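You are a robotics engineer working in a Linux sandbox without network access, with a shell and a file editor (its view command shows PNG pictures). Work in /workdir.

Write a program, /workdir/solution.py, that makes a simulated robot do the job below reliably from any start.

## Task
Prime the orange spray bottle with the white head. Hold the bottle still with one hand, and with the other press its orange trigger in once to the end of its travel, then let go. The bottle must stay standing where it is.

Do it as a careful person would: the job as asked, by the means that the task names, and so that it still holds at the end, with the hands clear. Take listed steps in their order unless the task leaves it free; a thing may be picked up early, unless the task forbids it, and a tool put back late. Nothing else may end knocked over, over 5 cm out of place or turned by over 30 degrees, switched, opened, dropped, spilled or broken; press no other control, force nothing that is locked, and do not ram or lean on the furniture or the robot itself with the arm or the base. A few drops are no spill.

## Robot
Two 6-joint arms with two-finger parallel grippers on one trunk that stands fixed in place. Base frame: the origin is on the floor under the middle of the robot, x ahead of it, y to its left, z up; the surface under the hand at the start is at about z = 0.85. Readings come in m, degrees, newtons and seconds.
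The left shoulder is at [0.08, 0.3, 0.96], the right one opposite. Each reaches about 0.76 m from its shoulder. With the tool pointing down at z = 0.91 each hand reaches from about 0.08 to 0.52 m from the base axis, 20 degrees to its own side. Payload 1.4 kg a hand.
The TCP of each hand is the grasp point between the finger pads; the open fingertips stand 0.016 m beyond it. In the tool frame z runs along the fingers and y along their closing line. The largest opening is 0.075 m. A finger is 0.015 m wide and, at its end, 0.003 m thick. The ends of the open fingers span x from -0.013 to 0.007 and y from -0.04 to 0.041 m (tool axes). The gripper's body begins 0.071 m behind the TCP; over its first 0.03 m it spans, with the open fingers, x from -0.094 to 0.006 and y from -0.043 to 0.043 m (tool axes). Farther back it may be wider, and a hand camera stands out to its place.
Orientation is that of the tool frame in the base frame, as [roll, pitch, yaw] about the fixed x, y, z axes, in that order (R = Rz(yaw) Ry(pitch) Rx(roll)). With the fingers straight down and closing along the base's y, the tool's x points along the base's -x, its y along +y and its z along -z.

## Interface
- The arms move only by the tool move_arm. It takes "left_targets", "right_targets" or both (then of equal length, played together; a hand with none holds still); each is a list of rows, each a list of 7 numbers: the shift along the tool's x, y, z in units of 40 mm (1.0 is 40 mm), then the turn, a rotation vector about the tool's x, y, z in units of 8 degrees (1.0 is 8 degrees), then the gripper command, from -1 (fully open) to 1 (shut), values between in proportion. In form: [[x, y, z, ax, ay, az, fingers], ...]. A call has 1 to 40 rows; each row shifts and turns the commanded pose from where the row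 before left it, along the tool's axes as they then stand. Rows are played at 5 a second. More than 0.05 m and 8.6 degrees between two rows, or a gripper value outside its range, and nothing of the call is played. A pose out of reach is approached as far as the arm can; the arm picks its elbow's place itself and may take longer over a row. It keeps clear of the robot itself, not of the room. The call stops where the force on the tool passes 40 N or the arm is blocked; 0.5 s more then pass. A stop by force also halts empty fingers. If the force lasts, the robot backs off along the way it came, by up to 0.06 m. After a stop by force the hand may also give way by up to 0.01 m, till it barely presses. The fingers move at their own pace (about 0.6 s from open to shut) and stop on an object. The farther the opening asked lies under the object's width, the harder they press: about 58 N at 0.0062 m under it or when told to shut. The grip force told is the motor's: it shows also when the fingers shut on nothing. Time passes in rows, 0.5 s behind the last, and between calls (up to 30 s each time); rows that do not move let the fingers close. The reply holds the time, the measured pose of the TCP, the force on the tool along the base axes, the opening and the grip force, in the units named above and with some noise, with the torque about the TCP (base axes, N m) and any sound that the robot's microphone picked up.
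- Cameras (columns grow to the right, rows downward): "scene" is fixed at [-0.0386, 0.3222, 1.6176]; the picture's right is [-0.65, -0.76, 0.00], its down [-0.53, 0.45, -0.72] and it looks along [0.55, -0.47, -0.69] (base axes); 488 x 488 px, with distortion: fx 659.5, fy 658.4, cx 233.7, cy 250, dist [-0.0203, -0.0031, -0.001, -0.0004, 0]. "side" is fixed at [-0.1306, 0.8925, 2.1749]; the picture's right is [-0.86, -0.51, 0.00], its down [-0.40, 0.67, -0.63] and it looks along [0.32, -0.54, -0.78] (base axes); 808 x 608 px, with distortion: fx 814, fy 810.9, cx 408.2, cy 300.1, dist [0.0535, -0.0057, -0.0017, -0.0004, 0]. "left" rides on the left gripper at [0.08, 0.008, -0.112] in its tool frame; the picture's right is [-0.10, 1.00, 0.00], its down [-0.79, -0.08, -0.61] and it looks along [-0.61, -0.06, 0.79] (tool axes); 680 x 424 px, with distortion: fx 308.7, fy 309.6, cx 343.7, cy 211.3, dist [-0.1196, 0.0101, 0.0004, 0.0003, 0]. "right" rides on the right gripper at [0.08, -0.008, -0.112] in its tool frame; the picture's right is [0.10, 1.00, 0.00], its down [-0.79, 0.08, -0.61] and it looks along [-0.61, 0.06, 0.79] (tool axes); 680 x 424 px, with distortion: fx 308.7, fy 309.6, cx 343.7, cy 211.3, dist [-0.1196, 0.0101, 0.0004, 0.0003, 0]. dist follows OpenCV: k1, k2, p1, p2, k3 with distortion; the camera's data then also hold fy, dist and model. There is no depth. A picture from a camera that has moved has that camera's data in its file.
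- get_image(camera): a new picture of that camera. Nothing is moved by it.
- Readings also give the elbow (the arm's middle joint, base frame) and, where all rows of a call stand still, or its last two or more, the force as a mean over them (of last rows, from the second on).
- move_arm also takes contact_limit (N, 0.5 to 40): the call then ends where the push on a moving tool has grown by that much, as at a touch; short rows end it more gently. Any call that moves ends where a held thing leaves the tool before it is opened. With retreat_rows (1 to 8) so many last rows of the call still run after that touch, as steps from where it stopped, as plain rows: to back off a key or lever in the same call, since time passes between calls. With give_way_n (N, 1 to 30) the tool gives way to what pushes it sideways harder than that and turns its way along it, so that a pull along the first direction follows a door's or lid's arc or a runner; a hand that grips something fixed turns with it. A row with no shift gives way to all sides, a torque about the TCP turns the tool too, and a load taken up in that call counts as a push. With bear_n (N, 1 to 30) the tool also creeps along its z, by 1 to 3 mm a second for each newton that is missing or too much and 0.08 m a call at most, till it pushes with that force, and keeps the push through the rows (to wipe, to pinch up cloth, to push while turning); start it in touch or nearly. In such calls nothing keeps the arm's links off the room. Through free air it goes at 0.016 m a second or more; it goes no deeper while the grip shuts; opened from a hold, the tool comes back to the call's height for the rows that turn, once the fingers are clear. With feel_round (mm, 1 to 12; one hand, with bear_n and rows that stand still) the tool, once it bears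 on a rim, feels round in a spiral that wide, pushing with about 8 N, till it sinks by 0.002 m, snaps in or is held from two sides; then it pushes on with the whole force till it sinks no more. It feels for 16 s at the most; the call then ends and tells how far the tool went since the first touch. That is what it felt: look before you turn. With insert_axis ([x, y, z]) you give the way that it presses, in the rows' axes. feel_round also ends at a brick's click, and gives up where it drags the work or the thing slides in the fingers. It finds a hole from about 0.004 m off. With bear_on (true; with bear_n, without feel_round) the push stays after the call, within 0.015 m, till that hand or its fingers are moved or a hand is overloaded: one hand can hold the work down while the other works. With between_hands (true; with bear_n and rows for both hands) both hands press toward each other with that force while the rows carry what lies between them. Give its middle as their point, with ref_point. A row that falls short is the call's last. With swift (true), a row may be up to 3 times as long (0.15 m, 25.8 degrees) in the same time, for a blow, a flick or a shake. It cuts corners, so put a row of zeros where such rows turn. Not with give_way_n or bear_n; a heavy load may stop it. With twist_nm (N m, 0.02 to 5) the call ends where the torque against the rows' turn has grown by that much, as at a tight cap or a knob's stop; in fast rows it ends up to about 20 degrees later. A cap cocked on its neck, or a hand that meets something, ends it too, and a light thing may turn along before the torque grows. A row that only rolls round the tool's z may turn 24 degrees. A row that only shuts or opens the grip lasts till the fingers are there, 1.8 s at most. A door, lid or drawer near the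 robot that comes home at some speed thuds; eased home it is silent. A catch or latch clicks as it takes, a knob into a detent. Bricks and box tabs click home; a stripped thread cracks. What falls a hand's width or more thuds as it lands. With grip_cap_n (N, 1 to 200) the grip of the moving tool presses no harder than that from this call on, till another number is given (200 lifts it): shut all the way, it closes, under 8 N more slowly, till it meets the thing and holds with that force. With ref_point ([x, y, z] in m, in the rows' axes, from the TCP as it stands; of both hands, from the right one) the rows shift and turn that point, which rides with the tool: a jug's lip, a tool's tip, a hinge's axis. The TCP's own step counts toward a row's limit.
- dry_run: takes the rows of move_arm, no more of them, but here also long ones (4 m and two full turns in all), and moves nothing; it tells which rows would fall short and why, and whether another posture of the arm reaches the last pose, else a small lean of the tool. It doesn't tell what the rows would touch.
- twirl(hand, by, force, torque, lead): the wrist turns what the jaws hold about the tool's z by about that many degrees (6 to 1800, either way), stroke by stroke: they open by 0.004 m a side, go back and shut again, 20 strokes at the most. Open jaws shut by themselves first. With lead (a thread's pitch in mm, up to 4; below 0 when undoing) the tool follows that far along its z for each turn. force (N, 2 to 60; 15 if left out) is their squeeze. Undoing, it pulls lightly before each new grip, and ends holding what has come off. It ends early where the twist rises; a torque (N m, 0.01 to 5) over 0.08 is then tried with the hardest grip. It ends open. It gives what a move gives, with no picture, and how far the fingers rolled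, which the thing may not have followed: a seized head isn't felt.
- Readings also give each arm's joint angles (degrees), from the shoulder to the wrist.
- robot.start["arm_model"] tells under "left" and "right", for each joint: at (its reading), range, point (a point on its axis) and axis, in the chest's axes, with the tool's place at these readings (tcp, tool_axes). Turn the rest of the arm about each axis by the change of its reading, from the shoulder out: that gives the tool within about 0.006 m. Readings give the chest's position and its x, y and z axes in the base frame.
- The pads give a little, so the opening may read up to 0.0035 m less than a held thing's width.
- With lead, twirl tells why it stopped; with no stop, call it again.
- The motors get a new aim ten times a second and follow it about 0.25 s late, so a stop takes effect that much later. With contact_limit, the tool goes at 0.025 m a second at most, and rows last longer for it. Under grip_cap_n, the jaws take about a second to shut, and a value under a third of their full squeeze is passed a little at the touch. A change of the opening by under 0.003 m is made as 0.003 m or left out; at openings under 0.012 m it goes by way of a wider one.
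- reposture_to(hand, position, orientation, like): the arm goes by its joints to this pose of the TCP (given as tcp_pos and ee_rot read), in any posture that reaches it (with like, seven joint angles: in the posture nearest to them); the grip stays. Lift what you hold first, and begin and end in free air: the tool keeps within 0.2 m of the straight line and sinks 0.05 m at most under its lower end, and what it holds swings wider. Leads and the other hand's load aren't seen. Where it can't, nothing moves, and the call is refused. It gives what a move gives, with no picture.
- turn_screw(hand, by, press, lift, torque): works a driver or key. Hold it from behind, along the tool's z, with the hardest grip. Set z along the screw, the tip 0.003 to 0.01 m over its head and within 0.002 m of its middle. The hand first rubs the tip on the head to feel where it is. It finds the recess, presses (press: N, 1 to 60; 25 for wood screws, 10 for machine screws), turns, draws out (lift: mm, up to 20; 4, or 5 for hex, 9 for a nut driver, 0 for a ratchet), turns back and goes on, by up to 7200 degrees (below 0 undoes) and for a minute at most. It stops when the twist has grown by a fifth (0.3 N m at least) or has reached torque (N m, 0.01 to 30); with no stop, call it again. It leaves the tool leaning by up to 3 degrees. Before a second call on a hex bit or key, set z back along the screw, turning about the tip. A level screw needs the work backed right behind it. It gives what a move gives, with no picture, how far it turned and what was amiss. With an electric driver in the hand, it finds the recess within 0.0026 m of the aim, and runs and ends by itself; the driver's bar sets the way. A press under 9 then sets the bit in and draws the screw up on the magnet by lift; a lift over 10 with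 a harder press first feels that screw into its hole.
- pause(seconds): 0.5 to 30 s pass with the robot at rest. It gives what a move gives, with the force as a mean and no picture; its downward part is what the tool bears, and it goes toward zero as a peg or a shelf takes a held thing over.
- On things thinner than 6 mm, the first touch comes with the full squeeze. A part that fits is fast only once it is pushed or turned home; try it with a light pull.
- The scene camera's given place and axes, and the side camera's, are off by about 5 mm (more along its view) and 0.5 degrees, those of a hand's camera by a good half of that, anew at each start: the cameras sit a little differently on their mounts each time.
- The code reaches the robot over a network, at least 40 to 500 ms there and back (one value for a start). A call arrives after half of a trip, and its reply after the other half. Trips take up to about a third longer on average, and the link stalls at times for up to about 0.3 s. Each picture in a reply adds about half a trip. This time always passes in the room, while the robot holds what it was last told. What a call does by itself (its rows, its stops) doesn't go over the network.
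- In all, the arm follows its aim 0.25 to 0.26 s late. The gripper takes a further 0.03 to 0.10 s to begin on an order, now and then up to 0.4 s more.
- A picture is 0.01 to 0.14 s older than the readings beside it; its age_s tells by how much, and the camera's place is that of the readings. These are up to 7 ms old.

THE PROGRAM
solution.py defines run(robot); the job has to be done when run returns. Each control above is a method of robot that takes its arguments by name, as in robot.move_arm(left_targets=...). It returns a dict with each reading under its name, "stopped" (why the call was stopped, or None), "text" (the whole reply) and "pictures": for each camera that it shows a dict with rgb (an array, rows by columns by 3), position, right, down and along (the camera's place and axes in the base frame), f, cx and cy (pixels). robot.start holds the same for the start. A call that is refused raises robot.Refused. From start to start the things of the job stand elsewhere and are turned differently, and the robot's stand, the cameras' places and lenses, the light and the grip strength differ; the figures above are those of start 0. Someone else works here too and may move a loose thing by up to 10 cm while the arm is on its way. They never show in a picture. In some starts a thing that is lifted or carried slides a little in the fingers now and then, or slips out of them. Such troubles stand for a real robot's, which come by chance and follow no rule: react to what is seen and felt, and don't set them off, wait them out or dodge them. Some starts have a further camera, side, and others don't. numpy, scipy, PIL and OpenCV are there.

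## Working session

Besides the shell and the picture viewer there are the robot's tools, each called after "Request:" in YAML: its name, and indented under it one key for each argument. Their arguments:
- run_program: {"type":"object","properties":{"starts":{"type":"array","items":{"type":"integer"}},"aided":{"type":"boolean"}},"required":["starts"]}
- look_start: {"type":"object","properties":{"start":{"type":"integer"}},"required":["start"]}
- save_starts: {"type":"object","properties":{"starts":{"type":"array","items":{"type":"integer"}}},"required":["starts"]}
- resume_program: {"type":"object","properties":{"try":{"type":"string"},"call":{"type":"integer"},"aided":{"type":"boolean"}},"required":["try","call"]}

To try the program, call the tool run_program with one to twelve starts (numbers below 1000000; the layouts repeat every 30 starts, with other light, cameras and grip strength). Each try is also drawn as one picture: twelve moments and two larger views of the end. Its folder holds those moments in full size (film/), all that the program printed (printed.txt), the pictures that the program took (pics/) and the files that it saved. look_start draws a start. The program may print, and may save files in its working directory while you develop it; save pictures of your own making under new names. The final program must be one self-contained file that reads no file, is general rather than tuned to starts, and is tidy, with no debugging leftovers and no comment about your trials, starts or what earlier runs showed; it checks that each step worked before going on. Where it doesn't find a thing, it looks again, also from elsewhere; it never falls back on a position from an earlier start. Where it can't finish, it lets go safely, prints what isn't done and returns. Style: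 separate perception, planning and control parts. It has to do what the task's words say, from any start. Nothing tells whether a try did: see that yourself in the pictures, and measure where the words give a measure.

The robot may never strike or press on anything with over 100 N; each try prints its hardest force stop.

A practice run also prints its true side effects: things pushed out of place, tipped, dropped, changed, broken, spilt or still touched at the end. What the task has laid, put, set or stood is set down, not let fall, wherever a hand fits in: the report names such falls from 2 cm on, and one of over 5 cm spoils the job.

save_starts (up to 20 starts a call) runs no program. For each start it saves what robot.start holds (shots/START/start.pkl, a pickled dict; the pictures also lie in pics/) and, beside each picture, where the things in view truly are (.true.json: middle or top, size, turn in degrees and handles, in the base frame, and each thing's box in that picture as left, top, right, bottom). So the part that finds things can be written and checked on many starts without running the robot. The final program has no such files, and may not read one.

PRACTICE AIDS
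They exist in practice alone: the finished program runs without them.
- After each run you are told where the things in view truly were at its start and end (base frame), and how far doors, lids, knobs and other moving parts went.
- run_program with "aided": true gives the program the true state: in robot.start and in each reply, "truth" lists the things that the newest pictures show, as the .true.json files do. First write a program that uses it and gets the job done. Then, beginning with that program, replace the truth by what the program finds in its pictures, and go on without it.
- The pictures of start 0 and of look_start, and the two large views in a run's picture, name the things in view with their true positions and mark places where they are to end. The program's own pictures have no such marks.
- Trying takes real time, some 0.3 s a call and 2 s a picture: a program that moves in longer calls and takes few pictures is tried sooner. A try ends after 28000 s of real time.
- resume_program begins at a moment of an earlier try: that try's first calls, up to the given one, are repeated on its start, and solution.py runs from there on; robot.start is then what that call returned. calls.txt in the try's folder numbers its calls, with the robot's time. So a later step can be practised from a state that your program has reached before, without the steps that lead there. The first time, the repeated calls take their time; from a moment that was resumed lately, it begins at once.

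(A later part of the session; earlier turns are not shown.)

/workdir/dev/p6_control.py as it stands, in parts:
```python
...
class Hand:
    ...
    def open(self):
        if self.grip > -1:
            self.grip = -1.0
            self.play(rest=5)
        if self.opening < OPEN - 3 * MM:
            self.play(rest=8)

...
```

```bash
cd /workdir/dev; cat t_paths.py; python - <<'E'
import json
for i in (10,11,14,24):
    T=json.load(open(f'../shots/{i}/pics/000_side.true.json'))['things']
    print(i); 
    for t in T: print('   ',{k:v for k,v in t.items() if k not in('box',)})
E
```

```text
from lib import *
np.set_printoptions(precision=0,suppress=True,linewidth=200)
for i in [int(a) for a in sys.argv[1:]] or range(30):
    s=start(i); B=truth(i); arms={h:Arm(s,h) for h in HANDS}; q={h:np.array(s[h+'_joint angles'])[Arm.JOINTS] for h in HANDS}
    P=plan_grasps(arms,{h:B for h in HANDS}); print(i,'%.2f'%P.cost,P.squeezer,desc(P.squeeze.tool),'|',desc(P.hold.tool))
    oth=lambda h: (lambda o:arms[o].spheres(q[o]))(HANDS[h=='left'])
    def go(h,g,tag):
        t0=time.time(); p=plan_transit(arms[h],q[h],g,B,oth(h))
        if p is None: print('    ',tag,'NONE',arms[h].clearances(np.array([q[h],g]),B,oth(h))*1e3)
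        else:
            c=arms[h].clearances(p,B,oth(h))*1e3; print('    ',tag,'start',c[0],'min',c.min(0),'end',c[-1],'len %.0f/%.0f'%(abs(np.diff(p,axis=0)).max(1).sum(),abs(g-q[h]).max()),'%.1fs'%(time.time()-t0))
        q[h]=g
    go(P.holder,plan_rest(arms[P.holder],B,oth(P.holder),10),'rest ')
    for h,g in((P.squeezer,P.squeeze),(P.holder,P.hold)):
        w=plan_way(arms[h],B,g,oth(h)); go(h,arms[h].joints(B@w[0])[0],'%-45s'%desc(w[0]))
10
    {'name': 'bike degreaser bottle', 'centre': [0.609, 0.034, 0.962], 'size': [0.099, 0.052, 0.225], 'yaw': 69.0, 'tilt': 0, 'foot_top_z': [0.85, 1.075]}
    {'name': 'bike degreaser bottle trigger', 'centre': [0.598, 0.005, 1.03], 'handles': [[0.595, -0.001, 1.025]], 'moves': 'turns', 'axis': [0.93, -0.36, 0.0], 'pivot': [0.599, 0.009, 1.053], 'now': -0.0, 'shut_open': [0.0, 20.0]}
    {'name': 'microfibre cloth', 'centre': [0.53, -0.512, 0.853], 'corners': [[0.639, -0.607, 0.855], [0.626, -0.402, 0.856], [0.42, -0.417, 0.854], [0.435, -0.619, 0.853]], 'top_z': 0.857, 'own_corners': [[0.42, -0.417, 0.854], [0.435, -0.619, 0.853], [0.639, -0.607, 0.855], [0.626, -0.402, 0.856]], 'lies_open': 1.0}
    {'name': 'nail brush', 'centre': [0.67, -0.37, 0.867], 'size': [0.095, 0.036, 0.034], 'yaw': -5.0, 'tilt': 0, 'foot_top_z': [0.85, 0.884]}
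    {'name': 'wiring harness', 'centre': [0.695, 0.289, 0.857], 'size': [0.014, 0.013, 0.044], 'yaw': 163.0, 'tilt': 90, 'foot_top_z': [0.85, 0.863]}
    {'name': 'lock ring', 'centre': [0.7, -0.28, 0.9], 'size': [0.047, 0.047, 0.011], 'yaw': -90.0, 'tilt': 0, 'foot_top_z': [0.895, 0.906]}
    {'name': 'yellow harness brake connector', 'centre': [0.699, 0.239, 0.865], 'size': [0.009, 0.009, 0.028], 'yaw': -60.0, 'tilt': 101, 'foot_top_z': [0.858, 0.872]}
    {'name': 'yellow-ringed harness brake connector', 'centre': [0.707, 0.278, 0.864], 'size': [0.009, 0.008, 0.033], 'yaw': -121.0, 'tilt': 73, 'foot_top_z': [0.854, 0.873]}
    {'name': 'blue-ringed harness throttle connector', 'centre': [0.709, 0.253, 0.868], 'size': [0.009, 0.008, 0.024], 'yaw': -80.0, 'tilt': 91, 'foot_top_z': [0.863, 0.872]}
    {'name': 'green harness display connector', 'centre': [0.72, 0.251, 0.876], 'size': [0.01, 0.01, 0.034], 'yaw': -59.0, 'tilt': 96, 'foot_top_z': [0.869, 0.883]}
    {'name': 'harness branch', 'centre': [0.729, 0.299, 0.869], 'corners': [[0.741, 0.271, 0.877], [0.72, 0.322, 0.865], [0.703, 0.309, 0.859], [0.734, 0.26, 0.878]], 'top_z': 0.878}
    {'name': 'harness branch', 'centre': [0.732, 0.294, 0.865], 'corners': [[0.748, 0.274, 0.866], [0.733, 0.328, 0.861], [0.7, 0.315, 0.859], [0.711, 0.246, 0.868]], 'top_z': 0.87}
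    {'name': 'harness branch', 'centre': [0.733, 0.297, 0.858], 'corners': [[0.753, 0.278, 0.854], [0.722, 0.323, 0.861], [0.7, 0.315, 0.855], [0.728, 0.268, 0.857]], 'top_z': 0.863}
    {'name': 'harness branch', 'centre': [0.739, 0.29, 0.859], 'corners': [[0.758, 0.269, 0.857], [0.731, 0.317, 0.858], [0.704, 0.314, 0.855], [0.72, 0.255, 0.868]], 'top_z': 0.868}
    {'name': 'harness cable', 'centre': [0.74, 0.269, 0.859], 'corners': [[0.783, 0.278, 0.864], [0.734, 0.311, 0.855], [0.688, 0.261, 0.855], [0.745, 0.231, 0.87]], 'top_z': 0.871}
    {'name': 'harness main connector', 'centre': [0.744, 0.238, 0.856], 'size': [0.012, 0.011, 0.041], 'yaw': 56.0, 'tilt': 90, 'foot_top_z': [0.85, 0.861]}
11
    {'name': 'bike degreaser bottle', 'centre': [0.622, -0.061, 0.962], 'size': [0.099, 0.052, 0.225], 'yaw': 90.0, 'tilt': 0, 'foot_top_z': [0.85, 1.075]}
    {'name': 'bike degreaser bottle trigger', 'centre': [0.622, -0.092, 1.03], 'handles': [[0.622, -0.099, 1.025]], 'moves': 'turns', 'axis': [1.0, -0.01, 0.0], 'pivot': [0.622, -0.088, 1.053], 'now': -0.0, 'shut_open': [0.0, 20.0]}
    {'name': 'microfibre cloth', 'centre': [0.53, -0.512, 0.853], 'corners': [[0.639, -0.607, 0.855], [0.626, -0.402, 0.856], [0.42, -0.417, 0.854], [0.435, -0.619, 0.853]], 'top_z': 0.857, 'own_corners': [[0.42, -0.417, 0.854], [0.435, -0.619, 0.853], [0.639, -0.607, 0.855], [0.626, -0.402, 0.856]], 'lies_open': 1.0}
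    {'name': 'nail brush', 'centre': [0.67, -0.37, 0.867], 'size': [0.095, 0.036, 0.034], 'yaw': -5.0, 'tilt': 0, 'foot_top_z': [0.85, 0.884]}
    {'name': 'wiring harness', 'centre': [0.695, 0.289, 0.857], 'size': [0.014, 0.013, 0.044], 'yaw': 163.0, 'tilt': 90, 'foot_top_z': [0.85, 0.863]}
    {'name': 'lock ring', 'centre': [0.7, -0.28, 0.9], 'size': [0.047, 0.047, 0.011], 'yaw': -90.0, 'tilt': 0, 'foot_top_z': [0.895, 0.906]}
    {'name': 'yellow harness brake connector', 'centre': [0.699, 0.239, 0.865], 'size': [0.009, 0.009, 0.028], 'yaw': -60.0, 'tilt': 101, 'foot_top_z': [0.858, 0.872]}
    {'name': 'yellow-ringed harness brake connector', 'centre': [0.707, 0.278, 0.864], 'size': [0.009, 0.008, 0.033], 'yaw': -121.0, 'tilt': 73, 'foot_top_z': [0.854, 0.873]}
    {'name': 'blue-ringed harness throttle connector', 'centre': [0.709, 0.253, 0.868], 'size': [0.009, 0.008, 0.024], 'yaw': -80.0, 'tilt': 91, 'foot_top_z': [0.863, 0.872]}
    {'name': 'green harness display connector', 'centre': [0.72, 0.251, 0.876], 'size': [0.01, 0.01, 0.034], 'yaw': -59.0, 'tilt': 96, 'foot_top_z': [0.869, 0.883]}
    {'name': 'harness branch', 'centre': [0.729, 0.299, 0.869], 'corners': [[0.741, 0.271, 0.877], [0.72, 0.322, 0.865], [0.703, 0.309, 0.859], [0.734, 0.26, 0.878]], 'top_z': 0.878}
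    {'name': 'harness branch', 'centre': [0.732, 0.294, 0.865], 'corners': [[0.748, 0.274, 0.866], [0.733, 0.328, 0.861], [0.7, 0.315, 0.859], [0.711, 0.246, 0.868]], 'top_z': 0.87}
    {'name': 'harness branch', 'centre': [0.733, 0.297, 0.858], 'corners': [[0.753, 0.278, 0.854], [0.722, 0.323, 0.861], [0.7, 0.315, 0.855], [0.728, 0.268, 0.857]], 'top_z': 0.863}
    {'name': 'harness branch', 'centre': [0.739, 0.29, 0.859], 'corners': [[0.758, 0.269, 0.857], [0.731, 0.317, 0.858], [0.704, 0.314, 0.855], [0.72, 0.255, 0.868]], 'top_z': 0.868}
    {'name': 'harness cable', 'centre': [0.74, 0.269, 0.859], 'corners': [[0.783, 0.278, 0.864], [0.734, 0.311, 0.855], [0.688, 0.261, 0.855], [0.745, 0.231, 0.87]], 'top_z': 0.871}
    {'name': 'harness main connector', 'centre': [0.744, 0.238, 0.856], 'size': [0.012, 0.011, 0.041], 'yaw': 56.0, 'tilt': 90, 'foot_top_z': [0.85, 0.861]}
14
    {'name': 'bike degreaser bottle', 'centre': [0.621, 0.189, 0.962], 'size': [0.099, 0.052, 0.225], 'yaw': -121.0, 'tilt': 0, 'foot_top_z': [0.85, 1.075]}
    {'name': 'bike degreaser bottle trigger', 'centre': [0.637, 0.215, 1.03], 'handles': [[0.641, 0.221, 1.025]], 'moves': 'turns', 'axis': [-0.85, 0.52, 0.0], 'pivot': [0.635, 0.212, 1.053], 'now': -0.0, 'shut_open': [0.0, 20.0]}
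    {'name': 'microfibre cloth', 'centre': [0.53, -0.462, 0.853], 'corners': [[0.639, -0.557, 0.855], [0.626, -0.352, 0.856], [0.42, -0.367, 0.854], [0.435, -0.569, 0.853]], 'top_z': 0.857, 'own_corners': [[0.42, -0.367, 0.854], [0.435, -0.569, 0.853], [0.639, -0.557, 0.855], [0.626, -0.352, 0.856]], 'lies_open': 1.0}
    {'name': 'nail brush', 'centre': [0.67, -0.32, 0.867], 'size': [0.095, 0.036, 0.034], 'yaw': -5.0, 'tilt': 0, 'foot_top_z': [0.85, 0.884]}
    {'name': 'yellow harness brake connector', 'centre': [0.699, 0.289, 0.865], 'size': [0.009, 0.009, 0.028], 'yaw': -60.0, 'tilt': 101, 'foot_top_z': [0.858, 0.872]}
    {'name': 'wiring harness', 'centre': [0.695, 0.339, 0.857], 'size': [0.014, 0.013, 0.044], 'yaw': 163.0, 'tilt': 90, 'foot_top_z': [0.85, 0.863]}
    {'name': 'yellow-ringed harness brake connector', 'centre': [0.707, 0.328, 0.864], 'size': [0.009, 0.008, 0.033], 'yaw': -121.0, 'tilt': 73, 'foot_top_z': [0.854, 0.873]}
    {'name': 'blue-ringed harness throttle connector', 'centre': [0.709, 0.303, 0.868], 'size': [0.009, 0.008, 0.024], 'yaw': -80.0, 'tilt': 91, 'foot_top_z': [0.863, 0.872]}
    {'name': 'lock ring', 'centre': [0.7, -0.23, 0.9], 'size': [0.047, 0.047, 0.011], 'yaw': -90.0, 'tilt': 0, 'foot_top_z': [0.895, 0.906]}
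    {'name': 'green harness display connector', 'centre': [0.72, 0.301, 0.876], 'size': [0.01, 0.01, 0.034], 'yaw': -59.0, 'tilt': 96, 'foot_top_z': [0.869, 0.883]}
    {'name': 'harness branch', 'centre': [0.729, 0.349, 0.869], 'corners': [[0.741, 0.321, 0.877], [0.72, 0.372, 0.865], [0.703, 0.359, 0.859], [0.734, 0.31, 0.878]], 'top_z': 0.878}
    {'name': 'harness branch', 'centre': [0.732, 0.344, 0.865], 'corners': [[0.748, 0.324, 0.866], [0.733, 0.378, 0.861], [0.7, 0.365, 0.859], [0.711, 0.296, 0.868]], 'top_z': 0.87}
    {'name': 'harness branch', 'centre': [0.733, 0.347, 0.858], 'corners': [[0.753, 0.328, 0.854], [0.722, 0.373, 0.861], [0.7, 0.365, 0.855], [0.728, 0.318, 0.857]], 'top_z': 0.863}
    {'name': 'harness cable', 'centre': [0.74, 0.319, 0.859], 'corners': [[0.783, 0.328, 0.864], [0.734, 0.361, 0.855], [0.688, 0.311, 0.855], [0.745, 0.281, 0.87]], 'top_z': 0.871}
    {'name': 'harness branch', 'centre': [0.739, 0.34, 0.859], 'corners': [[0.758, 0.319, 0.857], [0.731, 0.367, 0.858], [0.704, 0.364, 0.855], [0.72, 0.305, 0.868]], 'top_z': 0.868}
    {'name': 'harness main connector', 'centre': [0.744, 0.288, 0.856], 'size': [0.012, 0.011, 0.041], 'yaw': 56.0, 'tilt': 90, 'foot_top_z': [0.85, 0.861]}
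24
    {'name': 'bike degreaser bottle', 'centre': [0.56, 0.257, 0.962], 'size': [0.099, 0.052, 0.225], 'yaw': 49.0, 'tilt': 0, 'foot_top_z': [0.85, 1.075]}
    {'name': 'bike degreaser bottle trigger', 'centre': [0.54, 0.234, 1.03], 'handles': [[0.536, 0.228, 1.025]], 'moves': 'turns', 'axis': [0.75, -0.66, 0.0], 'pivot': [0.543, 0.237, 1.053], 'now': -0.0, 'shut_open': [0.0, 20.0]}
    {'name': 'microfibre cloth', 'centre': [0.53, -0.512, 0.853], 'corners': [[0.639, -0.607, 0.855], [0.626, -0.402, 0.856], [0.42, -0.417, 0.854], [0.435, -0.619, 0.853]], 'top_z': 0.857, 'own_corners': [[0.42, -0.417, 0.854], [0.435, -0.619, 0.853], [0.639, -0.607, 0.855], [0.626, -0.402, 0.856]], 'lies_open': 1.0}
    {'name': 'nail brush', 'centre': [0.67, -0.37, 0.867], 'size': [0.095, 0.036, 0.034], 'yaw': -5.0, 'tilt': 0, 'foot_top_z': [0.85, 0.884]}
    {'name': 'wiring harness', 'centre': [0.695, 0.289, 0.857], 'size': [0.014, 0.013, 0.044], 'yaw': 163.0, 'tilt': 90, 'foot_top_z': [0.85, 0.863]}
    {'name': 'lock ring', 'centre': [0.7, -0.28, 0.9], 'size': [0.047, 0.047, 0.011], 'yaw': -90.0, 'tilt': 0, 'foot_top_z': [0.895, 0.906]}
    {'name': 'yellow harness brake connector', 'centre': [0.699, 0.239, 0.865], 'size': [0.009, 0.009, 0.028], 'yaw': -60.0, 'tilt': 101, 'foot_top_z': [0.858, 0.872]}
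    {'name': 'yellow-ringed harness brake connector', 'centre': [0.707, 0.278, 0.864], 'size': [0.009, 0.008, 0.033], 'yaw': -121.0, 'tilt': 73, 'foot_top_z': [0.854, 0.873]}
    {'name': 'blue-ringed harness throttle connector', 'centre': [0.709, 0.253, 0.868], 'size': [0.009, 0.008, 0.024], 'yaw': -80.0, 'tilt': 91, 'foot_top_z': [0.863, 0.872]}
    {'name': 'green harness display connector', 'centre': [0.72, 0.251, 0.876], 'size': [0.01, 0.01, 0.034], 'yaw': -59.0, 'tilt': 96, 'foot_top_z': [0.869, 0.883]}
    {'name': 'harness branch', 'centre': [0.729, 0.299, 0.869], 'corners': [[0.741, 0.271, 0.877], [0.72, 0.322, 0.865], [0.703, 0.309, 0.859], [0.734, 0.26, 0.878]], 'top_z': 0.878}
    {'name': 'harness branch', 'centre': [0.732, 0.294, 0.865], 'corners': [[0.748, 0.274, 0.866], [0.733, 0.328, 0.861], [0.7, 0.315, 0.859], [0.711, 0.246, 0.868]], 'top_z': 0.87}
    {'name': 'harness branch', 'centre': [0.733, 0.297, 0.858], 'corners': [[0.753, 0.278, 0.854], [0.722, 0.323, 0.861], [0.7, 0.315, 0.855], [0.728, 0.268, 0.857]], 'top_z': 0.863}
    {'name': 'harness branch', 'centre': [0.739, 0.29, 0.859], 'corners': [[0.758, 0.269, 0.857], [0.731, 0.317, 0.858], [0.704, 0.314, 0.855], [0.72, 0.255, 0.868]], 'top_z': 0.868}
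    {'name': 'harness cable', 'centre': [0.74, 0.269, 0.859], 'corners': [[0.783, 0.278, 0.864], [0.734, 0.311, 0.855], [0.688, 0.261, 0.855], [0.745, 0.231, 0.87]], 'top_z': 0.871}
    {'name': 'harness main connector', 'centre': [0.744, 0.238, 0.856], 'size': [0.012, 0.011, 0.041], 'yaw': 56.0, 'tilt': 90, 'foot_top_z': [0.85, 0.861]}
```

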